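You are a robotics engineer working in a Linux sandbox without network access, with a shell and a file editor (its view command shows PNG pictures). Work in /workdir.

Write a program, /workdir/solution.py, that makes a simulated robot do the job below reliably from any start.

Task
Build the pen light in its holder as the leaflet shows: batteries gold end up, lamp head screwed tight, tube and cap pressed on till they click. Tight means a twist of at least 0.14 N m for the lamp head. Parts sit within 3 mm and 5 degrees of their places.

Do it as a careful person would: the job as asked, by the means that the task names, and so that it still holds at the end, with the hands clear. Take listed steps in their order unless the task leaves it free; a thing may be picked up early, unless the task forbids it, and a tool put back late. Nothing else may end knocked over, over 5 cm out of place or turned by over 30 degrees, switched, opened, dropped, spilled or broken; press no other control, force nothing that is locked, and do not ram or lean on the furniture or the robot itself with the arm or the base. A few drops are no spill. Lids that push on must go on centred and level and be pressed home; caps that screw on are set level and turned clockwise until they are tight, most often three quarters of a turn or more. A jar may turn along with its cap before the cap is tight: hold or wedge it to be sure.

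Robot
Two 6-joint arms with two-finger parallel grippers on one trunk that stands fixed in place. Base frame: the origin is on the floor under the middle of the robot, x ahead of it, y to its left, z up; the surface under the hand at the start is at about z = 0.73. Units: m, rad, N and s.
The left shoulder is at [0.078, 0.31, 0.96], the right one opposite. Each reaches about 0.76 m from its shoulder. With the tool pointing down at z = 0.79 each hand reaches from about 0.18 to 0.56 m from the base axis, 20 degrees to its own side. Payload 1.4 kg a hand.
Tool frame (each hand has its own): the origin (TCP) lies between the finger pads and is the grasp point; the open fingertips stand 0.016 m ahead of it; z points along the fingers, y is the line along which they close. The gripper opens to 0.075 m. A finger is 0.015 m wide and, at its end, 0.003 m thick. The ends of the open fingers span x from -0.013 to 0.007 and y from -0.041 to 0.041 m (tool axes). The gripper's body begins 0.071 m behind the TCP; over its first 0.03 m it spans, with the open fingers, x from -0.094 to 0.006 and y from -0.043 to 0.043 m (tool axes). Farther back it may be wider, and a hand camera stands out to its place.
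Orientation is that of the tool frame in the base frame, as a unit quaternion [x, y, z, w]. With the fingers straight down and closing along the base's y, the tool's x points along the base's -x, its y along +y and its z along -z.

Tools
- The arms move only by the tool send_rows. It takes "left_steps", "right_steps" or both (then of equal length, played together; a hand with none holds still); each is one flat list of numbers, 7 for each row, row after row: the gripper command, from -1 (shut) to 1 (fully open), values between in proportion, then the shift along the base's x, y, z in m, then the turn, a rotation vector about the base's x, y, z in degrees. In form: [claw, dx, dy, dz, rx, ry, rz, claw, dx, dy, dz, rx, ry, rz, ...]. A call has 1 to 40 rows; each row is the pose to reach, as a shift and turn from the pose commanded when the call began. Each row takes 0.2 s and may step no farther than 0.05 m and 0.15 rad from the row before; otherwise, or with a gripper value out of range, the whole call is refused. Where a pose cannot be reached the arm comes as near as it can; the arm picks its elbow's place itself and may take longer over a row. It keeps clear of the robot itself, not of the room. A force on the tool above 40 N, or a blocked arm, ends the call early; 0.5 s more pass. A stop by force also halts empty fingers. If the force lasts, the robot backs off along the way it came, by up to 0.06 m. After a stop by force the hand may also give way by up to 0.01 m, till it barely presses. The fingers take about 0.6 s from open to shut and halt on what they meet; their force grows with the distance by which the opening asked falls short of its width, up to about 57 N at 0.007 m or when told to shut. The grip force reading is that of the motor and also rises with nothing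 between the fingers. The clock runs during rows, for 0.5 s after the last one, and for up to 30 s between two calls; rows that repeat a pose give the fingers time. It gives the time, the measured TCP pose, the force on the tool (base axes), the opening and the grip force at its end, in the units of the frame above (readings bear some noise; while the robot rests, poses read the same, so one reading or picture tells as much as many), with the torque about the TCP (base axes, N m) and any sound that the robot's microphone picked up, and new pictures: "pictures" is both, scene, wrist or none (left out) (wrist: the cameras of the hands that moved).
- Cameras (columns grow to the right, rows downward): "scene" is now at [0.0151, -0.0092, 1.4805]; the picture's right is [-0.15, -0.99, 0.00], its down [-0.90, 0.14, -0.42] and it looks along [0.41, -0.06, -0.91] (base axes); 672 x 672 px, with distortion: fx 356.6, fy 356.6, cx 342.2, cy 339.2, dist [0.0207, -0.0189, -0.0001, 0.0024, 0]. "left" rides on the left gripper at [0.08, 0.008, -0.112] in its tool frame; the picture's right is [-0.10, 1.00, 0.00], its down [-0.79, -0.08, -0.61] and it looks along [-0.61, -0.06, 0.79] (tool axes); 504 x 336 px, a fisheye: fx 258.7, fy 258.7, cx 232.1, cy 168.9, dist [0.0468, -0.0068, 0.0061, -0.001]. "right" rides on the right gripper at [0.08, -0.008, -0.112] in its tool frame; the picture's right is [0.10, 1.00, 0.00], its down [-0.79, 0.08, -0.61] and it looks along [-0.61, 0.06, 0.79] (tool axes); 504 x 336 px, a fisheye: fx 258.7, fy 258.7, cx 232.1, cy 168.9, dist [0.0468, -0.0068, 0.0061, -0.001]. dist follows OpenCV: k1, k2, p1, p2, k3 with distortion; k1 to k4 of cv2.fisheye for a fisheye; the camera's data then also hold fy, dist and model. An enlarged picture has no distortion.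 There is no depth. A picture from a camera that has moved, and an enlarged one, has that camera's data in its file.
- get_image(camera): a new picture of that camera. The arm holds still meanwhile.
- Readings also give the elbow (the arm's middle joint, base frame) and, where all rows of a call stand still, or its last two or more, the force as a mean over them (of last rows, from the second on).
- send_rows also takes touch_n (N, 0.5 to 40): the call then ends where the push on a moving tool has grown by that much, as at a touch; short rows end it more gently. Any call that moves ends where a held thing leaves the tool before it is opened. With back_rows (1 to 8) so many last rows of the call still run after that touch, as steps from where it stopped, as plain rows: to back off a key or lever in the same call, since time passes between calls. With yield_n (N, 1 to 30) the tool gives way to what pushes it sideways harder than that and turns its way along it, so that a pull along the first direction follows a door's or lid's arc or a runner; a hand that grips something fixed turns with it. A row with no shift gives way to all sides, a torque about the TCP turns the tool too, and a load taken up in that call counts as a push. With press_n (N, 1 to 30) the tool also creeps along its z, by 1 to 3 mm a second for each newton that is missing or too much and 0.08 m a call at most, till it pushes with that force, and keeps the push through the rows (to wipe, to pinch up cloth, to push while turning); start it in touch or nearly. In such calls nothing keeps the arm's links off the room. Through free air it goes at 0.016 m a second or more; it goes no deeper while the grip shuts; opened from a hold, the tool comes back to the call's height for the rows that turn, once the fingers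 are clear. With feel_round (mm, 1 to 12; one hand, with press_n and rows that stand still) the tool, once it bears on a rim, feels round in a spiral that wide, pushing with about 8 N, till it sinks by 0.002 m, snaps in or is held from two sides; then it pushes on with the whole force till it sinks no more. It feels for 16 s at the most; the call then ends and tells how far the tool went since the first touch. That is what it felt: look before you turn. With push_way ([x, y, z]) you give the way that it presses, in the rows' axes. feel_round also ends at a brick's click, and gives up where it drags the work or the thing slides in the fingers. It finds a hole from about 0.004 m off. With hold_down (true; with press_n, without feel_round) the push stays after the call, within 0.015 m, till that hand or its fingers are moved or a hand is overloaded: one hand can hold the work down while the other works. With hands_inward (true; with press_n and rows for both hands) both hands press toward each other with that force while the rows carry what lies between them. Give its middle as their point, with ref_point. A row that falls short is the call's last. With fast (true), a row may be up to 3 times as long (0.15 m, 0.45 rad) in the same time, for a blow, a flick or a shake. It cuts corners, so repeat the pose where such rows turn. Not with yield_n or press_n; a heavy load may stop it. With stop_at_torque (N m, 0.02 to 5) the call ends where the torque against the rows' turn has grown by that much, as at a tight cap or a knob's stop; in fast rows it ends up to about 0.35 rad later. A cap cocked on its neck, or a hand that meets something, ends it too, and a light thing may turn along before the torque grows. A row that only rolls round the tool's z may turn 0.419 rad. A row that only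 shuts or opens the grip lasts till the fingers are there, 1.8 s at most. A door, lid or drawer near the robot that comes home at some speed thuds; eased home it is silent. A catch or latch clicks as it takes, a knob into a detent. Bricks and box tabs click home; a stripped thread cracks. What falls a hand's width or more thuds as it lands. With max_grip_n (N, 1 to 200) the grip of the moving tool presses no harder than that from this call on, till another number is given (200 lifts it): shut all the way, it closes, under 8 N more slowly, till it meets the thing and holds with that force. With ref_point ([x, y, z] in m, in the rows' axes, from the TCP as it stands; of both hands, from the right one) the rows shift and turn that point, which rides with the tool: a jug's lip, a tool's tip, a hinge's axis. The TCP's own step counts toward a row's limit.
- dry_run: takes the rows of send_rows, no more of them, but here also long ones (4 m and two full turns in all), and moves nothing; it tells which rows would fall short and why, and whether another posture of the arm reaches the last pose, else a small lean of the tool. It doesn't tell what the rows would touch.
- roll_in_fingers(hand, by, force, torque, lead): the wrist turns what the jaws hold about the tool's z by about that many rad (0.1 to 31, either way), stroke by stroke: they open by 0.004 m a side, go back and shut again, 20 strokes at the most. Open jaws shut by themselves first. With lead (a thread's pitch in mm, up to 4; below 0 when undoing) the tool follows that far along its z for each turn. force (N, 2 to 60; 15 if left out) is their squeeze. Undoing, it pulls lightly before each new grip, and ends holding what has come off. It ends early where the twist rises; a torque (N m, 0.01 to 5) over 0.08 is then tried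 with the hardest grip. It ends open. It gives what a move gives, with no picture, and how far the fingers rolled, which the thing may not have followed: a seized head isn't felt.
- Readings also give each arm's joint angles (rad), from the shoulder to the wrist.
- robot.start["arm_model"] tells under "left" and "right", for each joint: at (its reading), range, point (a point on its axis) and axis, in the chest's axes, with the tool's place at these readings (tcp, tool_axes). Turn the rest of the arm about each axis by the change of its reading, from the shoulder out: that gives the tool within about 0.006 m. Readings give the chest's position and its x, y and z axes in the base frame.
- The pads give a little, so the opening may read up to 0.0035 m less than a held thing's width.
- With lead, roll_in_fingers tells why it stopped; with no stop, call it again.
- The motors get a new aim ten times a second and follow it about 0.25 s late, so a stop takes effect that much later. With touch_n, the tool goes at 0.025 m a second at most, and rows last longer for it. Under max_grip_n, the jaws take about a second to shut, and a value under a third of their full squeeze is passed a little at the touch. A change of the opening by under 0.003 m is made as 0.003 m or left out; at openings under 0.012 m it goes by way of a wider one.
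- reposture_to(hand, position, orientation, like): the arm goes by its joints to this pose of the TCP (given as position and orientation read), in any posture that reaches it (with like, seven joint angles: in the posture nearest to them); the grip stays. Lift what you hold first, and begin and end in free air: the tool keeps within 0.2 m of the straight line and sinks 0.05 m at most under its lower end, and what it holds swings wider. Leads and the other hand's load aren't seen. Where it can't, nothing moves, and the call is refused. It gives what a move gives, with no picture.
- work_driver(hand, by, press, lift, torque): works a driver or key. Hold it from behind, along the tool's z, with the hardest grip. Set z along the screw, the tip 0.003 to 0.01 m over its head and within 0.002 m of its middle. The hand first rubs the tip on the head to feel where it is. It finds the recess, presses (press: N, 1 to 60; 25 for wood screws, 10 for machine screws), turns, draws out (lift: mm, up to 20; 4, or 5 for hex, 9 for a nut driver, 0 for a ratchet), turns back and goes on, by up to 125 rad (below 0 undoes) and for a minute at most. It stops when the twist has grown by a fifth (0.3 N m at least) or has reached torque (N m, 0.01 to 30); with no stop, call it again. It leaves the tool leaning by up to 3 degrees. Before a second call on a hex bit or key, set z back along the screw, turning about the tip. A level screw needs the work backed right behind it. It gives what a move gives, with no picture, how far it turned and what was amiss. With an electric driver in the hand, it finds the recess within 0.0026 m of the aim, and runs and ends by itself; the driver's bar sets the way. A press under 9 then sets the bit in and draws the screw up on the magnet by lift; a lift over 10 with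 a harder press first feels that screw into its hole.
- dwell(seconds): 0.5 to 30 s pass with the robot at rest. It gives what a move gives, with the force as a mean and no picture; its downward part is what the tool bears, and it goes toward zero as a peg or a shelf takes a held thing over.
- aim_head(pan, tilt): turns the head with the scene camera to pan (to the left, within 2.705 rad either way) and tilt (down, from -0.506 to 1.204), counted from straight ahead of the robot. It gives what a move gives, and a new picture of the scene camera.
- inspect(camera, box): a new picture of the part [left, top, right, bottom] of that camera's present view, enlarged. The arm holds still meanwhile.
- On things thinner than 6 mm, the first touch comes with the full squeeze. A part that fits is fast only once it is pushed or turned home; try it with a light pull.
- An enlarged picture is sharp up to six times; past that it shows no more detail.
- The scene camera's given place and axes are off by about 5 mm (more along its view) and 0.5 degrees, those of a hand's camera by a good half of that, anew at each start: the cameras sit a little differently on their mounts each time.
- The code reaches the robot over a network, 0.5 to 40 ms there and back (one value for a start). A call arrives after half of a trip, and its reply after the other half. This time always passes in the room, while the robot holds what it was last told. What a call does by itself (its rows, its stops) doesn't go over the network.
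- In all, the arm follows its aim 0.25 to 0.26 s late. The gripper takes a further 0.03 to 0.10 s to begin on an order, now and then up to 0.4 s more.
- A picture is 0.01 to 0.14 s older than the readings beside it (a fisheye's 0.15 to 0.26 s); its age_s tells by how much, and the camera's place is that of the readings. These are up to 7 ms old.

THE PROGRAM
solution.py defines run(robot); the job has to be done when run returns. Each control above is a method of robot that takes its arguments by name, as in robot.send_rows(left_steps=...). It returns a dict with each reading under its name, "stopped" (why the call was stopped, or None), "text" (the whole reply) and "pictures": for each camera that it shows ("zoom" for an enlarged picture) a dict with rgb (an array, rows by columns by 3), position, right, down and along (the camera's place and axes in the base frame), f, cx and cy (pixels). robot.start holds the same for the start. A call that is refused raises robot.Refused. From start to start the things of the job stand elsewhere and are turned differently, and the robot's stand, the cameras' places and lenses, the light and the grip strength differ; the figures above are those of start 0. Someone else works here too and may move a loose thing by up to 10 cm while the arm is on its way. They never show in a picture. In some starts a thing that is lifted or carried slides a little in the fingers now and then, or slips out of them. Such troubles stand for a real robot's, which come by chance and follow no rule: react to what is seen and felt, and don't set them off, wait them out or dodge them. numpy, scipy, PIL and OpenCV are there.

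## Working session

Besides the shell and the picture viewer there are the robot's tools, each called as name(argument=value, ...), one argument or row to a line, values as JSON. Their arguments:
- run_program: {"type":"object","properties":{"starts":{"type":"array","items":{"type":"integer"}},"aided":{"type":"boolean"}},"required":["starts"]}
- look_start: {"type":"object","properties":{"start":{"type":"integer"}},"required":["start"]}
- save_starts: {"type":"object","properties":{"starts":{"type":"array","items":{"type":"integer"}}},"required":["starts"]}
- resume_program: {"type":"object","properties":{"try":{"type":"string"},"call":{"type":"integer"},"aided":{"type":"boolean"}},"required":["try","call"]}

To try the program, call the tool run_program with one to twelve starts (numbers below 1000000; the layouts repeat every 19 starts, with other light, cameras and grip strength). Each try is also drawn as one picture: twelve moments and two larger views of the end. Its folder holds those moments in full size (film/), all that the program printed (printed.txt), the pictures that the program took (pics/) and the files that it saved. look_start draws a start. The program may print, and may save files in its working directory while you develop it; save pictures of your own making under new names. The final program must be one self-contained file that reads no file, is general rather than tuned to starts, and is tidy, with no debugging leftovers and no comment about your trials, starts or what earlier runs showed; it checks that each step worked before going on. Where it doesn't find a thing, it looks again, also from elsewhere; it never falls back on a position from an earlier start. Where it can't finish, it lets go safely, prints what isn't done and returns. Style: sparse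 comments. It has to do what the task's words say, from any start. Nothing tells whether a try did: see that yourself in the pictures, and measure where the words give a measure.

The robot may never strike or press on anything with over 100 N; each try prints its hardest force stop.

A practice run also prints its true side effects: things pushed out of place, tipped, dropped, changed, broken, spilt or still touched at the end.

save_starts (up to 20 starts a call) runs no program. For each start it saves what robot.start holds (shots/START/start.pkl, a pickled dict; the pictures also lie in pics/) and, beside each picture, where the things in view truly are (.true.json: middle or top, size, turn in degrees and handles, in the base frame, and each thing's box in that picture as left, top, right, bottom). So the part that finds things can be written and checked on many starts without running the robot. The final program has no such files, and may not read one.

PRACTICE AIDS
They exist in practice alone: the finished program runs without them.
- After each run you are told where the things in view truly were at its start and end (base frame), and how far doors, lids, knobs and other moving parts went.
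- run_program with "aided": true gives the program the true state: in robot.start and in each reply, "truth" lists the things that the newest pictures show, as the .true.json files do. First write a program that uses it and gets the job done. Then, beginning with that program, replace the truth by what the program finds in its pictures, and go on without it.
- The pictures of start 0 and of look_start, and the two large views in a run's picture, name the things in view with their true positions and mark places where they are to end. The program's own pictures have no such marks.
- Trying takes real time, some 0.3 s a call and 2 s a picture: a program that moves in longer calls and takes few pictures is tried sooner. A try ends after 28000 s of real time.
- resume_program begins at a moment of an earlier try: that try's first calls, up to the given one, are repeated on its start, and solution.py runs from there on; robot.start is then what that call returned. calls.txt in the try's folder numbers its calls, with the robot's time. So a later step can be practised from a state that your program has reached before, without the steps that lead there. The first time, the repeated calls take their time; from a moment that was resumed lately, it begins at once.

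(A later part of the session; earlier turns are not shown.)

```bash
cd /workdir && cat src/e_arm.py src/h_job.py
```

```text
# ---------------------------------------------------------------- cameras and arms

TABLE_COLOUR = np.array([161.0, 148.0, 110.0])
STIFFNESS = np.array([80.0, 80, 80, 10, 10, 10])  # N m per rad
FRICTION = np.array([0.008, 0.022, 0.022, 0.021, 0.016, 0.016])  # rad that a joint trails its command
BACKLASH = np.array([0.003, 0.001, 0.001, 0.002, 0.002, 0.002])
SLACK = spread(1.5, 0.25)  # of the hand's true pose, beyond what the arm's calibration explains
OPEN = 0.075


class Setback(Exception):
    """A step went wrong and may be tried again."""


class Camera(Body):
    def __init__(self, robot, name, picture, hand=None):
        u, _, v = np.linalg.svd(np.stack([picture[axis] for axis in ("right", "down", "along")], 1))
        super().__init__(None, pose(picture["position"], u @ v))
        self.attach(hand)
        self.robot, self.name, self.lens = robot, name, picture
        rgb = np.asarray(picture["rgb"])
        self.size = np.array(rgb.shape[1::-1])
        spots = self.pixels(np.mgrid[0.22:0.75:30j, -0.6:0.6:60j, TABLE:1].reshape(3, -1).T).astype(int)
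        spots = spots[((spots >= 0) & (spots < self.size)).all(1)]
        colours = rgb[spots[:, 1], spots[:, 0]] + 1.0
        gain = TABLE_COLOUR / np.median(colours[colours.sum(1) > 0.7 * np.median(colours.sum(1))], 0)
        self.gain = gain / gain.mean()

    def pixels(self, points):
        """Roughly where points lie in the whole picture."""
        local = apply(inv(self.world), points)
        angle = np.minimum(np.arctan2(norm(local[..., :2]), local[..., 2]), 1.5)[..., None]
        radius = angle if self.lens.get("model") == "fisheye" else np.tan(angle)
        return [self.lens["cx"], self.lens["cy"]] + self.lens["f"] * radius * unit(local[..., :2])

    def view(self, point, radius):
        half = self.lens["f"] * radius / norm(point - self.world[:3, 3])
        half = np.clip(half, self.size[0] / 12, self.size.min() / 2 - 1)
        middle = np.clip(self.pixels(point), half + 0.5, self.size - half - 0.5)
        reply = self.robot.inspect(camera=self.name, box=np.r_[middle - half, middle + half].tolist())
        return View(reply["pictures"]["zoom"], self, self.gain)


class Arm:
    """q holds the joints as read and aim as commanded; hand is where the tool is believed to truly be."""

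    def __init__(self, robot, side, belief):
        self.robot, self.side, self.belief = robot, side, belief
        self.q = self.aim = self.joints_in(robot.start)
        self.offset, self.sag, self.friction = np.zeros(6), np.zeros(6), FRICTION
        self.opening, self.width, self.held = OPEN, OPEN, None
        self.hand = Body(palm_shape(), tool_pose(side, self.q))
        self.fingers = [Body(finger_shape(sign), pose(), self.hand) for sign in (1, -1)]
        self.camera = Camera(robot, side, robot.start["pictures"][side], self.hand)
        self.foot = Body(None, pose())
        belief.reset(self, np.diag(np.radians([0.7, 0.6, 0.8, 4, 1.5, 2.5]) ** 2))
        belief.reset(self.foot, spread([15, 12, 7], 0))
        belief.reset(self.camera, spread(2.5, 0.25))
        belief.reset(self.hand, SLACK)
        belief.carry(self.hand, [self.foot, self], np.c_[np.eye(6), jacobian(side, self.q)], SLACK)
        self.read(robot.start)

    def nudge(self, step):
        self.offset = self.offset + step

    def joints_in(self, reply):
        angles, mirror = reply[self.side + "_joint angles"], 1 if self.side == "right" else -1
        return np.array([mirror * angles[0], angles[1], angles[3], angles[4],
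                         mirror * (np.pi / 2 - angles[5]), mirror * angles[6]])

    def pose_at(self, q):
        return self.foot.T @ tool_pose(self.side, q + self.offset)

    def readings_for(self, poses):
        return joints_for(self.side, inv(self.foot.T) @ poses) - self.offset

    def joints(self, T):
        """The readings at which the hand truly has the pose T, going by where it truly is now."""
        q = self.readings_for(moved(T, gap(self.hand.T, self.pose_at(self.q))))
        if not ((q > Q_LOW + 0.02) & (q < Q_HIGH - 0.02)).all():
            raise Setback("a pose is out of reach")
        return q

    def rates(self, point):
        """How a point that rides with the hand moves with each joint."""
        _, points, axes = chain(self.side, self.q + self.offset)
        return np.cross(axes, point - points).T

    def read(self, reply, driven=False):
        old, new = self.q, self.joints_in(reply)
        new = np.where(driven | (np.abs(new - old) > 0.0035), new, old)  # an idle joint only rattles
        keep = np.exp(-np.abs(new - old).sum())
        self.hand.T = moved(self.pose_at(new), keep * gap(self.pose_at(old), self.hand.T))
        before, after = (jacobian(self.side, q + self.offset) for q in (old, new))
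        weights = np.c_[keep * np.eye(6), (1 - keep) * np.eye(6), after - keep * before]
        noise = (1 - keep ** 2) * SLACK + after * (driven * BACKLASH) ** 2 @ after.T
        self.belief.carry(self.hand, [self.hand, self.foot, self], weights, noise)
        self.q, self.reply, self.width = new, reply, reply[self.side + "_width"]
        for finger, sign in zip(self.fingers, (1, -1)):
            finger.T = pose([0, sign * self.width / 2, 0])

    def play(self, path, **options):
        """Commands one row for each set of joint angles."""
        path = np.clip(path, Q_LOW + 0.005, Q_HIGH - 0.005)
        for at in range(0, len(path), 40):
            start, rows = tool_pose(self.side, self.aim), []
            for q in path[at:at + 40]:
                step = gap(start, tool_pose(self.side, q))
                rows += [2 * self.opening / OPEN - 1, *step[:3], *np.degrees(step[3:])]
            reply = self.robot.send_rows(**{self.side + "_steps": [float(x) for x in rows]}, **options)
            self.read(reply, np.abs(path - self.q - self.sag).max(0) > 0.8 * self.friction)
            self.aim = q
            if reply["stopped"] or "out of reach" in reply["text"]:
                self.aim = self.q
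                raise Setback(f"the {self.side} arm stopped: {reply['stopped'] or 'out of reach'}")

    def move(self, *stops, pace=1.0, rest=2, **options):
        """Commands straight joint paths through the stops, eased at both ends of each."""
        path = [self.aim]
        for stop in stops:
            start = path[-1]
            speeds = np.array([jacobian(self.side, q) @ (stop - start) for q in np.linspace(start, stop, 4)])
            count = int(max(norm(speeds[:, :3]).max() / 0.03, norm(speeds[:, 3:]).max() / 0.09) / pace) + 1
            share = np.arange(1, count + 1)[:, None] / count
            path += list(start + (stop - start) * share ** 2 * (3 - 2 * share))
        self.play(path[1:] + path[-1:] * rest, **options)

    def follow(self, *goals, force=0, **options):
        """Takes the joints through the goals, commanding each ahead by what its friction takes."""
        path = np.array([self.q, *goals])
        ways = np.clip(np.diff(path, axis=0) / 0.001, -1, 1)
        leads = self.sag + self.friction * ways + [self.lean(q, PAD, force) for q in goals]
        self.move(self.q + leads[0], *(path[1:] + leads), **options)
        return ways[-1]

    def sweep(self, *goals):
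        """Follows a path through free air, and learns the friction from where the joints stop."""
        way = self.follow(*goals).astype(int)
        short = np.clip(goals[-1] - self.q, -0.01, 0.01)
        self.sag = self.sag + 0.15 * short * way ** 2
        self.friction = np.clip(self.friction + 0.15 * short * way, 0.6 * FRICTION, 1.6 * FRICTION)

    def glide(self, T, **options):
        """Moves the hand straight to a true pose."""
        step = gap(self.hand.T, T)
        count = int(norm(step[:3]) / 0.008) + 1
        self.follow(*(self.joints(moved(self.hand.T, step * (k + 1) / count)) for k in range(count)),
                    pace=0.5, **options)

    def settle(self, goal, joints):
        """Rocks the commands of some joints ever less about their goal, so that friction leaves them there."""
        chosen = np.isin(np.arange(6), joints)
        middle = np.where(chosen, goal, self.q) + self.sag
        swing = chosen * self.friction * [1, 1, -1, 1, -1, 1]
        self.play([(self.aim + middle) / 2, middle,
                   *(middle + swing * size * (-1) ** k for k, size in enumerate(np.linspace(1.8, 0.8, 14))),
                   middle, middle])
        self.sag = self.sag + 0.4 * chosen * np.clip(goal - self.q, -0.01, 0.01)

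    def lower(self, depth, force=3):
        """Sinks by the shoulder joint alone, till the hand meets that force. Gives the depth not reached."""
        level = self.hand.T[2, 3] - depth
        rate = -self.rates(self.hand.T[:3, 3])[2, 1]
        aim = self.q + self.sag
        aim[1] += 0.9 * self.friction[1]
        limit = self.sag[1] + 1.2 * self.friction[1] + force * rate / STIFFNESS[1]
        for _ in range(8):
            if depth < 0.001 or aim[1] - self.q[1] > limit:
                break
            before, aim = aim, aim + [0, max(depth / rate, 0.003), 0, 0, 0, 0]
            self.move(before, *np.linspace(before, aim, 4)[1:])
            depth = self.hand.T[2, 3] - level
        return depth

    def lean(self, q, point, force):
        """How far the commands must lie beyond the joints to bear straight down at a point of the tool."""
        T, points, axes = chain(self.side, q + self.offset)
        return -force * np.cross(axes, apply(T, point) - points)[:, 2] / STIFFNESS

    def set_jaws(self, opening, squeeze=200):
        self.opening = min(opening, OPEN)
        self.play([self.aim] * 3, max_grip_n=squeeze)


# ---------------------------------------------------------------- handling parts

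CHAMBERS = [spin(angle) @ pose([0.0075, 0, 0]) for angle in (0, 120, 240)]


class Job:
    def __init__(self, robot):
        self.scene = Scene(robot)
        self.planner = Planner(self.scene)
        self.holder = Body(HOLDER, pose([0.55, 0, TABLE]))
        self.grip = Body(grip_shape(), NECK, self.holder)
        self.block = Body(BLOCK, pose())
        self.batteries = [Part(BATTERY, slot, self.block) for slot in SLOTS]
        self.head, self.tube, self.liner, self.cap = (Part(kind, pose()) for kind in (HEAD, TUBE, LINER, CAP))

    def other(self, arm):
        return next(other for other in self.scene.arms if other is not arm)

    def rest_joints(self, arm):
        """Out of the way, with the hand's camera on the holder."""
        place = np.array([0.29, np.sign(SHOULDER[arm.side][1]) * 0.385, 0.99])
        way = self.holder.T[:3, 3] - place
        return joints_for(arm.side, pose(place, tool_axes(np.degrees(np.arctan2(way[1], way[0])), 45))) - arm.offset

    def see(self, camera, *groups, margin=0.025, need=0.55):
        """Takes a close picture of groups of bodies, and learns from it if they are there."""
        points = np.concatenate([apply(body.world, body.shape.corners) for group in groups for body in group])
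        middle = (points.min(0) + points.max(0)) / 2
        return self.scene.confirm(camera.view(middle, norm(points - middle).max() + margin), *groups, need=need)

    def prepare(self):
        scene = self.scene
        for arm in scene.arms:
            scene.confirm(arm.camera.view(apply(arm.hand.T, [0, 0, -0.015]), 0.07), arm.fingers, need=0.3)
            arm.move(self.rest_joints(arm))
        survey = Survey(scene.camera.view(np.array([0.5, 0, TABLE]), 0.56))
        scene.find(survey, self.liner, "pink", resting_poses(LINER), ON_TABLE)
        scene.add(self.grip, spread(0.3, 0.5))
        scene.find(survey, self.holder, "dark", [spin(a) for a in range(-90, 90, 10)], ON_TABLE)
        for battery in self.batteries:
            scene.add(battery, spread([0.4, 0.4, 0.1], 1.5))
        scene.find(survey, self.block, "block", [spin(a) for a in range(0, 180, 10)], ON_TABLE)
        for part in (self.head, self.tube, self.cap):
            scene.find(survey, part, part.kind.colour, resting_poses(part.kind), ON_TABLE)
        scene.distances = survey.obstacles(scene.things, scene.hands)
        for arm in scene.arms:
            scene.confirm(arm.camera.view(self.holder.middle, 0.2), list(scene.things))

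    def travel(self, arm, goal):
        stops = self.planner.route(arm, goal)
        arm.sweep(*(q for q, before in zip(stops, [arm.q] + stops) if (q != before).any()))

    def approach(self, arm, goal, tip):
        """For a point of the tool frame: its height over its goal, and by how much lowering would miss it."""
        here = apply(arm.hand.T, tip)
        rates = arm.rates(here)
        level = (np.eye(3) - np.outer(rates[:, 1] / rates[2, 1], UP))[:2]
        way = apply(goal, tip) - here
        return -way[2], level @ way, level @ rates

    def trim(self, arm, goal, tip, within):
        """Corrects the aim with the wrist joints. True if there was nothing to correct."""
        for count in range(4):
            height, miss, rates = self.approach(arm, goal, tip)
            note("  miss", miss, "above", height, "lean", round(np.degrees(norm(gap(arm.hand.T, goal)[3:5])), 1))  #DBG
            if norm(miss) < within:
                return count == 0
            change = np.clip(np.linalg.solve(rates[:, 3:5], miss), -0.04, 0.04)
            needed = norm((rates[:, 3:5] * change).T) > 0.45 * within
            arm.settle(arm.q + [0, 0, 0, *change, 0], np.array([3, 4])[needed])
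        return False

    def reach(self, arm, part, grasp, start):
        scene, kind = self.scene, part.kind
        turn = inv(part.world) @ start
        family = [thing for thing in scene.things if thing.lineage()[-1] is part.lineage()[-1]]
        arm.set_jaws(wide_enough(kind))
        self.travel(arm, arm.joints(raised(start @ grasp, HOVER)))
        if not self.see(arm.camera, family):
            raise Setback(f"the {kind.name} is not where it was")
        arm.glide(raised(part.world @ turn @ grasp, 0.025))
        arm.glide(self.over(arm, part.world @ turn @ grasp, 0.006))
        if not self.see(arm.camera, [part]):
            raise Setback(f"the {kind.name} is not between the fingers")
        goal = part.world @ turn @ grasp
        self.trim(arm, goal, PAD, 0.001)
        arm.lower(self.approach(arm, goal, PAD)[0])
        note("grasp error", gap(arm.hand.T, goal))  #DBG
        return turn

    def take(self, arm, part, grasp, start):
        scene, kind = self.scene, part.kind
        turn = self.reach(arm, part, grasp, start)
        arm.set_jaws(0, kind.squeeze)
        note("width", arm.width)  #DBG
        slip = gap(inv(grasp), inv(arm.hand.T) @ part.world @ turn) * [1, 0, 1, 0, 1, 0]
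        part.T, part.parent, arm.held = moved(inv(grasp), slip), arm.hand, part
        scene.belief.reset(part, IN_HAND)
        arm.glide(raised(arm.hand.T, HOVER))
        self.see(arm.camera, [part], margin=0.015)
        note("in hand", gap(inv(grasp), part.T))  #DBG

    def over(self, arm, goal, height):
        """The pose from which lowering the shoulder by that height leads to the goal."""
        q = arm.joints(goal)
        twist = jacobian(arm.side, q + arm.offset)[:, 1]
        return moved(goal, twist * height / twist[2])

    def line_up(self, arm, base, seat):
        """Brings the held part just over its seat, aimed so that lowering the shoulder sets it in."""
        part = arm.held

        def look():
            for camera in (arm.camera, self.other(arm).camera):
                self.scene.confirm(camera.view(apply(base.world, seat[:3, 3]), 0.055 + part.kind.height / 2), [part], base.lineage()[:2])
            return base.world @ seat @ inv(part.T)

        self.travel(arm, arm.joints(self.over(arm, base.world @ seat @ inv(part.T), 0.025)))
        self.scene.belief.loosen(part, IN_HAND / 4)
        goal = look()
        arm.settle(arm.joints(goal), [0, 2, 3, 4, 5])
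        arm.lower(self.approach(arm, goal, part.T[:3, 3])[0] - 0.007)
        for _ in range(4):
            goal = look()
            if self.trim(arm, goal, part.T[:3, 3], 0.0004):
                break
        return self.approach(arm, goal, part.T[:3, 3])[0]

    def bring(self, part, base, seat, depth, sweep=0):
        cost, arm, grasp, start, goal = self.planner.carry(part, part.world, raised(base.world @ seat, -depth) @ SPINS, sweep)
        note("PLAN", part.kind.name, arm.side, float(cost), round(np.degrees(np.arctan2(grasp[0, 2], -grasp[2, 2]))))  #DBG
        seat = inv(base.world) @ raised(goal, depth)
        self.take(arm, part, grasp, start)
        return arm, seat, self.line_up(arm, base, seat)

    def let_go(self, arm, base, seat=None):
        part = arm.held
        arm.move(arm.q + arm.sag)
        part.attach(base)
        note("left at", gap(pose(), part.T)[:3], part.T[:2, 2] / 1000 * 57.3)  #DBG
        arm.set_jaws(2 * part.kind.radius + 0.012)
        arm.held = None
        if seat is not None:
            part.T = seat
        self.scene.belief.reset(part, spread([0.5, 0.5, 2], [1, 1, 0]))
        arm.set_jaws(wide_enough(part.kind))
        arm.glide(raised(arm.hand.T, HOVER))
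        self.travel(arm, self.rest_joints(arm))
        for each in self.scene.arms:
            self.see(each.camera, [part], [base])
        note("seen at", gap(pose(), part.T)[:3], part.T[:2, 2] / 1000 * 57.3)  #DBG

    def load(self, battery, chamber):
        arm, seat, height = self.bring(battery, self.grip, raised(chamber, -0.0015), 0.0165)
        arm.lower(height + 0.006)
        note("entered", gap(self.grip.world @ seat, battery.world))  #DBG
        arm.glide(raised(self.grip.world @ seat, -0.02) @ inv(battery.T))
        self.let_go(arm, self.grip, raised(chamber, -0.04))

    def stroke(self, arm, degrees, **options):
        axis = pose(self.grip.world[:3, 3])
        poses = [axis @ spin(a) @ inv(axis) @ arm.hand.T for a in np.linspace(0, degrees, int(abs(degrees) / 3) + 1)[1:]]
        before = arm.hand.T
        try:
            way = arm.follow(*map(arm.joints, poses), **options)
        except Setback:
            way = 0
        w = np.linalg.solve(jacobian(arm.side, arm.q + arm.offset).T, STIFFNESS * (arm.aim - arm.q - arm.sag - arm.friction * way))  #DBG
        note("stroke", gap(before, arm.hand.T)[5] * 57.3, gap(poses[-1], arm.hand.T), w.round(2).tolist(), arm.reply[arm.side + "_ft_torque"], arm.reply[arm.side + "_grasp_force"])  #DBG

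    def screw(self):
        head, grip = self.head, self.grip
        arm, seat, height = self.bring(head, grip, pose(), 0.012, 60)
        arm.lower(height + 0.004)
        note("entered", gap(grip.world @ seat, head.world))  #DBG
        arm.glide(raised(grip.world @ seat, -0.01) @ inv(head.T))
        note("down", gap(grip.world @ seat, head.world))  #DBG
        arm.set_jaws(0, 12)
        self.stroke(arm, -60, force=4, stop_at_torque=0.3)
        self.let_go(arm, grip)
        cost, arm, grasp, _, start = self.planner.carry(head, head.world, head.world @ SPINS, 90)
        self.reach(arm, head, grasp, start)
        home = arm.hand.T
        for k in range(14):
            arm.set_jaws(0, 10 if k < 10 else 10 * (k - 8))
            self.stroke(arm, -90, force=3, **({"stop_at_torque": 0.25} if k < 10 else {}))
            arm.move(arm.q + arm.sag)
            arm.set_jaws(wide_enough(HEAD))
            self.stroke(arm, np.degrees(gap(arm.hand.T, home)[5]) + 3)
            arm.glide(home)
            self.scene.belief.loosen(head, spread([0.1, 0.1, 1], [0.3, 0.3, 0]))
            self.scene.belief.loosen(grip, spread([0.5, 0.5, 0.1], [0.5, 0.5, 2]))
            self.see(arm.camera, [head], [grip])
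            note("head at", head.T[:3, 3], head.T[:2, 2] / 1000 * 57.3)  #DBG
        arm.glide(raised(arm.hand.T, HOVER))
        self.travel(arm, self.rest_joints(arm))

    def press(self, part, base, level, depth):
        arm, seat, height = self.bring(part, base, pose(level * UP), depth)
        arm.lower(height + 0.003)
        note("entered", gap(base.world @ seat, part.world))  #DBG
        arm.set_jaws(0, 40)
        for force in (4, 8, 12, 16, 20, 24, 28, 32):
            arm.move(arm.q + arm.sag + arm.lean(arm.q, part.T[:3, 3], force), pace=0.5)
            note("pressed", force, gap(base.world @ seat, part.world), arm.reply[arm.side + "_ft_force"])  #DBG
            if "click" in arm.reply["text"] or norm(gap(base.world @ seat, part.world)[:2]) > 0.006:
                break
        self.let_go(arm, base)

    def insert_liner(self):
        arm, seat, height = self.bring(self.liner, self.tube, pose(0.112 * UP), 0.07)
        arm.lower(height + 0.006)
        note("entered", gap(self.tube.world @ seat, self.liner.world))  #DBG
        arm.glide(self.tube.world @ raised(seat, -0.07) @ inv(self.liner.T))
        self.let_go(arm, self.tube, pose(0.009 * UP))


def run(robot):
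    job = Job(robot)
    job.prepare()
    for battery, chamber in zip(job.batteries, CHAMBERS):
        job.load(battery, chamber)
    job.screw()
    job.press(job.tube, job.head, 0.031, 0.008)
    job.insert_liner()
    job.press(job.cap, job.tube, 0.112, 0.016)
```

```bash
cd /workdir && cat src/f_scene.py src/g_plan.py
```

```text
# ---------------------------------------------------------------- finding things

BENCH = np.array([[0.24, -0.6], [0.9, 0.6]])
CELL = 0.006
ON_TABLE = spread([4, 4, 0.1], [0.2, 0.2, 6])
IN_HAND = spread([2, 0.3, 2], [0.7, 2.5, 0.7])
FLIP = pose(R=exp_rot([np.pi, 0, 0]))


def spin(degrees):
    return pose(R=exp_rot(np.radians(degrees) * UP))


def within_reach(point):
    near = min(norm((point - shoulder)[:2]) for shoulder in SHOULDER.values()) < 0.76
    return near and (point[:2] > BENCH[0] - 0.04).all() and (point[:2] < BENCH[1]).all()


def resting_poses(kind, step=15):
    """The ways in which a part can rest on a level surface, its middle over the origin."""
    lying = pose([-kind.height / 2, 0, kind.radius], exp_rot([0, np.pi / 2, 0]))
    poses = [pose()] + [spin(a) @ lying for a in range(0, 180 if kind.two_ended else 360, step)]
    return poses if kind.two_ended else poses + [pose(kind.height * UP) @ FLIP]


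def grown(mask, pixels):
    return cv2.dilate(np.uint8(mask > 0), np.ones((2 * pixels + 1, 2 * pixels + 1))) > 0


class Survey:
    """A picture of the bench, split by how its colours differ from the table's."""

    def __init__(self, view, table=None):
        spots = view.project(np.mgrid[0.25:0.7:20j, -0.4:0.4:30j, TABLE:1].reshape(3, 1, -1).T)
        self.view, self.table = view, np.median(view.sample(view.rgb, spots), 0) if table is None else table
        logs = np.log((view.rgb + 6) / (self.table + 6))
        red, blue, light = logs[..., 0] - logs[..., 1], logs[..., 2] - logs[..., 1], logs.mean(2)
        masks = {"pink": (red > 0.25) & (blue > 0.12),
                 "dark": ((light < -0.9) | (light < -0.5) & (blue > 0.03)) & (np.abs(red) < 0.25),
                 "glass": (blue > 0.15) & (blue < 0.5) & (red < -0.04) & (red > -0.25) & (light > -0.6),
                 "green": (red < -0.1) & (blue < 0),
                 "wood": (red + 0.1 * light > 0.05) & (blue < -0.05),
                 "other": (blue > 0.14) | (red < -0.12) | (light < -1)}
        self.masks = {name: ~grown(~grown(mask, 1), 1) for name, mask in masks.items()}
        patches = ndimage.label(self.masks["wood"] | grown(self.masks["green"], 2))[0]
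        self.masks["block"] = np.isin(patches, patches[self.masks["green"]])

    def stamp(self, body, family):
        """Weights that favour the colour on a body and its absence round it, and their corner."""
        marks = self.view.draw([body] + family)
        around = grown(marks, 3)
        left, top, wide, high = cv2.boundingRect(np.uint8(around))
        inside, around = (mask[top:top + high, left:left + wide] for mask in (marks == 1, around))
        rim = around & ~inside
        return inside / max(inside.sum(), 1) - rim / max(rim.sum(), 1), left, top

    def patches(self, colour, known):
        return np.where(grown(self.view.draw(known), 1), 0.4, self.masks[colour]).astype(np.float32)

    def likeness(self, body, family, patches):
        stamp, left, top = self.stamp(body, family)
        return (stamp * patches[top:top + stamp.shape[0], left:left + stamp.shape[1]]).sum()

    def candidates(self, body, family, patches, poses):
        """Poses on the table whose silhouettes match the patches, best first."""
        view, found = self.view, []
        _, _, stats, middles = cv2.connectedComponentsWithStats(np.uint8(patches == 1))
        for (x, y, wide, high, area), middle in zip(stats[1:], middles[1:]):
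            if area < 10 or not within_reach(view.on_level([middle[0], y + high], TABLE)):
                continue
            for T in poses:
                body.T = pose(TABLE * UP) @ T
                level = body.middle[2]
                body.nudge(view.on_level(middle, level) - body.middle)
                stamp, left, top = self.stamp(body, family)
                if not 0 < 0.15 * (stamp > 0).sum() < area:
                    break
                anchor = np.clip(np.round(middle).astype(int) - [left, top], 0, np.array(stamp.shape[::-1]) - 1)
                margin = max(stamp.shape)
                x0, y0 = max(x - margin, 0), max(y - margin, 0)
                match = cv2.filter2D(patches[y0:y + high + margin, x0:x + wide + margin], -1, stamp,
                                     anchor=anchor.tolist())
                _, score, _, best = cv2.minMaxLoc(match[y - y0:y - y0 + high, x - x0:x - x0 + wide])
                body.nudge(view.on_level(np.add(best, [x, y]), level) - body.middle)
                if score > 0.3 and within_reach(body.middle):
                    found.append((score, body.T))
        return [T for _, T in sorted(found, key=lambda pair: -pair[0])]

    def obstacles(self, known, hands):
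        """For cells over the bench, the distance to whatever else may be standing on it."""
        view = self.view
        unknown = ~(grown(view.draw(known), 3) | grown(view.draw(hands), 25))
        low, tall = (ndimage.binary_opening(mask & unknown, iterations=2)
                     for mask in (self.masks["wood"] | self.masks["other"], self.masks["other"]))
        low = ndimage.binary_closing(low, iterations=6)
        cells = np.moveaxis(np.mgrid[BENCH[0, 0]:BENCH[1, 0]:CELL, BENCH[0, 1]:BENCH[1, 1]:CELL, 0:1], 0, -1)[:, :, 0]
        layers = []
        for height in np.arange(0, 0.3, CELL):
            mask = low if height < 0.065 else tall
            layers.append(view.sample(mask.astype(np.uint8), view.project(cells + (TABLE + height) * UP)) > 0)
        filled = np.logical_and.accumulate(np.stack(layers, -1), -1)
        return ndimage.distance_transform_edt(~filled) * CELL - CELL / 2


class Scene:
    """What is known of the bench, kept up to date by pictures."""

    def __init__(self, robot):
        self.belief = Belief()
        self.arms = [Arm(robot, side, self.belief) for side in SIDES]
        self.camera = Camera(robot, "scene", robot.aim_head(pan=0, tilt=0.95)["pictures"]["scene"])
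        self.belief.reset(self.camera, spread(3.5, 0.35))
        self.things = []
        self.distances = None

    @property
    def hands(self):
        return [body for arm in self.arms for body in [arm.hand] + arm.fingers]

    def add(self, body, cov):
        self.things.append(body)
        self.belief.reset(body, cov)
        return body

    def forget(self, body):
        self.things = [thing for thing in self.things if body not in thing.lineage()]

    def tally(self, view, bodies):
        """How many points of the bodies' outlines the view confirms, and of how many."""
        lines = [Outline(view, body, self.things + self.hands) for body in bodies]
        return sum(line.support() * len(line) for line in lines), max(sum(map(len, lines)), 20)

    def match(self, view, *groups):
        bodies = sum(groups, [])
        fit = self.belief.fit(view, bodies, self.things + self.hands)
        for group in groups:
            fit.search(view, group)
        fit.refine(view, bodies)
        return fit

    def confirm(self, view, *groups, need=0.55):
        """Learns from the view if it shows each group of bodies about where it is expected."""
        belief, bodies = self.belief, sum(groups, [])
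        links = [link for body in bodies + [view.camera] for link in body.lineage()]
        shaky = [(arm.hand, spread(0.3, 0.07)) for arm in self.arms if arm.hand in links]
        shaky += [(arm.held, IN_HAND / 50) for arm in self.arms if arm.held in links]
        settled, best = belief.cov, None
        for doubt in (1, 200):
            belief.cov = settled.copy()
            for body, cov in shaky:
                belief.loosen(body, doubt * cov)
            fit = self.match(view, *groups)
            support = min(np.divide(*self.tally(view, group)) for group in groups)
            if support >= need:
                best, need = (fit, fit.away(), belief.cov), support + 0.06
            fit.undo()
            if support > 0.85 or not shaky:
                break
        belief.cov = settled
        if best:
            fit, change, belief.cov = best
            fit.shift(change)
            belief.absorb(fit)
        return best is not None

    def find(self, survey, body, colour, poses, cov):
        """Looks closer at the likeliest places of a body, and adds it where it fits best."""
        family = [thing for thing in self.things if body in thing.lineage()]
        known = [thing for thing in self.things + self.hands if thing not in family]
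        candidates = survey.candidates(body, family, survey.patches(colour, known), poses)
        self.add(body, cov)
        for _ in range(3):
            if not candidates:
                break
            middles = np.array([Body(body.shape, T).middle for T in candidates])
            near = norm(middles - middles[0]) < 0.04
            close = Survey(self.camera.view(middles[0], 0.16), survey.table)
            patches, tried = close.patches(colour, known), []
            for k in np.flatnonzero(near)[:8]:
                body.T = candidates[k]
                fit = self.match(close.view, [body] + family)
                seen, count = self.tally(close.view, [body] + family)
                tried.append((k, 2 * seen - count, count, close.likeness(body, family, patches), body.T[2, 2]))
                fit.undo()
            ks, edges, counts, likeness, upright = np.transpose(tried)
            best = np.argmax(edges / counts.max() + 2 * likeness + 0.15 * upright)
            body.T = candidates[int(ks[best])]
            if likeness[best] > 0.4 and self.confirm(close.view, [body] + family):
                return True
            candidates = [T for T, done in zip(candidates, near) if not done]
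        self.forget(body)
        return False


# ---------------------------------------------------------------- planning grasps and ways

SPIN_STEP = 6
SPINS = np.array([spin(angle) for angle in range(0, 360, SPIN_STEP)])
PALM_POINTS, FINGER_POINTS = palm_shape().cloud(0.022), finger_shape(1).cloud(0.02)
HOVER = 0.035


def raised(T, height):
    return pose(height * UP) @ T


def hand_points(opening):
    finger = FINGER_POINTS + [0, opening / 2, 0]
    return np.r_[PALM_POINTS, finger, finger * [1, -1, 1]]


def wide_enough(kind):
    return 2 * kind.radius + 0.02


def ways_round(kind, T):
    """Poses that differ from T only by the part's symmetry."""
    ends = [pose(), pose(kind.height * UP) @ FLIP] if kind.two_ended else [pose()]
    return np.concatenate([T @ end @ SPINS for end in ends])


def grasps(kind):
    """Tool poses in the part's frame, each with its cost."""
    for height, pad, cost in kind.holds:
        for tilt in range(-180, 180, 5):
            R = tool_axes(0, tilt)
            grasp = pose(height * UP - R @ pad, R)
            if kind.shape.distance(apply(grasp, PALM_POINTS)).min() > 0.01:
                yield grasp, cost


class Planner:
    def __init__(self, scene):
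        self.scene = scene

    def room(self, points, ignored):
        """How far the points lie from the table and from whatever is on it."""
        scene = self.scene
        cells = np.moveaxis((points - np.r_[BENCH[0], TABLE]) / CELL, -1, 0)
        free = ndimage.map_coordinates(scene.distances, cells, order=1, mode="nearest")
        free = np.minimum(free, points[..., 2] - TABLE)
        for body in scene.things + scene.hands:
            if not any(link in ignored for link in body.lineage()):
                near = norm(points - body.middle) < body.radius + 0.04
                free[near] = np.minimum(free[near], body.shape.distance(apply(inv(body.world), points[near])))
        return free

    def strain(self, arm, poses):
        """A cost that grows as the joints near their limits, at the poses or hovering over them."""
        q = arm.readings_for(np.array([poses, raised(poses, HOVER)]))
        margin = np.nan_to_num(np.minimum(q - Q_LOW, Q_HIGH - q)).min(0) - [0, 0, 0.15, 0, 0.1, 0]
        cost = 25 * (np.maximum(0.4 - margin, 0) ** 2).sum(-1) + 0.3 * q[0, :, 4] ** 2
        return np.where(margin.min(-1) > 0.08, cost, np.inf)

    def costs(self, arm, poses, part):
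        """The strain of each tool pose, and a cost for coming close to anything but the part."""
        cost = self.strain(arm, poses)
        fine = np.isfinite(cost)
        if fine.any():
            local = hand_points(wide_enough(part.kind))
            points = local @ poses[fine, :3, :3].transpose(0, 2, 1) + poses[fine, None, :3, 3]
            spare = (self.room(points, [arm.hand, part]) / (0.001 + 0.07 * norm(local - PAD_END))).min(1)
            cost[fine] += np.where(spare > 0.5, 3 * np.maximum(2 - spare, 0) ** 2, np.inf)
        return cost

    def carry(self, part, start, goals, sweep=0):
        """The best way to bring a part to one of the goals, and to turn it clockwise there by sweep degrees.

        Gives the cost, the arm, the grasp, and the part's poses at both ends; or None."""
        starts, options = ways_round(part.kind, start), []
        for arm in self.scene.arms:
            for grasp, cost in grasps(part.kind):
                lower_end = apply(inv(grasp @ arm.camera.T), np.zeros(3))
                cost += 15 * np.clip(-np.arctan2(lower_end[1], lower_end[2]) - 0.5, 0, 0.4)
                least = cost + self.strain(arm, starts @ grasp).min() + self.strain(arm, goals @ grasp).min()
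                options.append((least, cost, arm, grasp))
        best = (np.inf,)
        for least, cost, arm, grasp in sorted(options, key=lambda option: option[0]):
            if least >= best[0]:
                break
            taking, leaving = (self.costs(arm, poses @ grasp, part) for poses in (starts, goals))
            leaving = np.max([np.roll(leaving, k) for k in range(sweep // SPIN_STEP + 1)], 0)
            cost += taking.min() + leaving.min()
            if cost < best[0]:
                best = cost, arm, grasp, starts[taking.argmin()], goals[leaving.argmin()]
        return best if len(best) > 1 else None

    def route(self, arm, goal):
        """Joint stops that lead to the goal, with the arm lifted at the shoulder as far as is needed."""
        local = hand_points(arm.width)
        if arm.held:
            local = np.r_[local, apply(arm.held.T, arm.held.shape.cloud(0.015))]

        def clearance(q):
            return self.room(apply(arm.pose_at(q), local), [arm.hand]).min()

        ends = [(arm.pose_at(q)[:3, 3], clearance(q)) for q in (arm.q, goal)]

        def shortfall(a, b, count):
            poses = np.array([arm.pose_at(q) for q in np.linspace(a, b, count)])
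            points = local @ poses[:, :3, :3].transpose(0, 2, 1) + poses[:, None, :3, 3]
            wanted = np.min([clear - 0.004 + 0.15 * norm(poses[:, :3, 3] - end) for end, clear in ends], 0)
            return max((np.minimum(wanted, 0.035) - self.room(points, [arm.hand]).min(1)).max(), 0)

        lifts = np.outer([0, 0.08, 0.18, 0.3, 0.45, 0.65], [0, -1, 0, 0, 0, 0])
        outs, ins = ([(q + lift, shortfall(q, q + lift, 8), -lift[1]) for lift in lifts] for q in (arm.q, goal))
        routes = [(max(bad_out, bad_in, shortfall(a, b, 24)) + 0.003 * (up + down), a, b)
                  for a, bad_out, up in outs for b, bad_in, down in ins]
        return [*min(routes, key=lambda route: route[0])[1:], goal]
```

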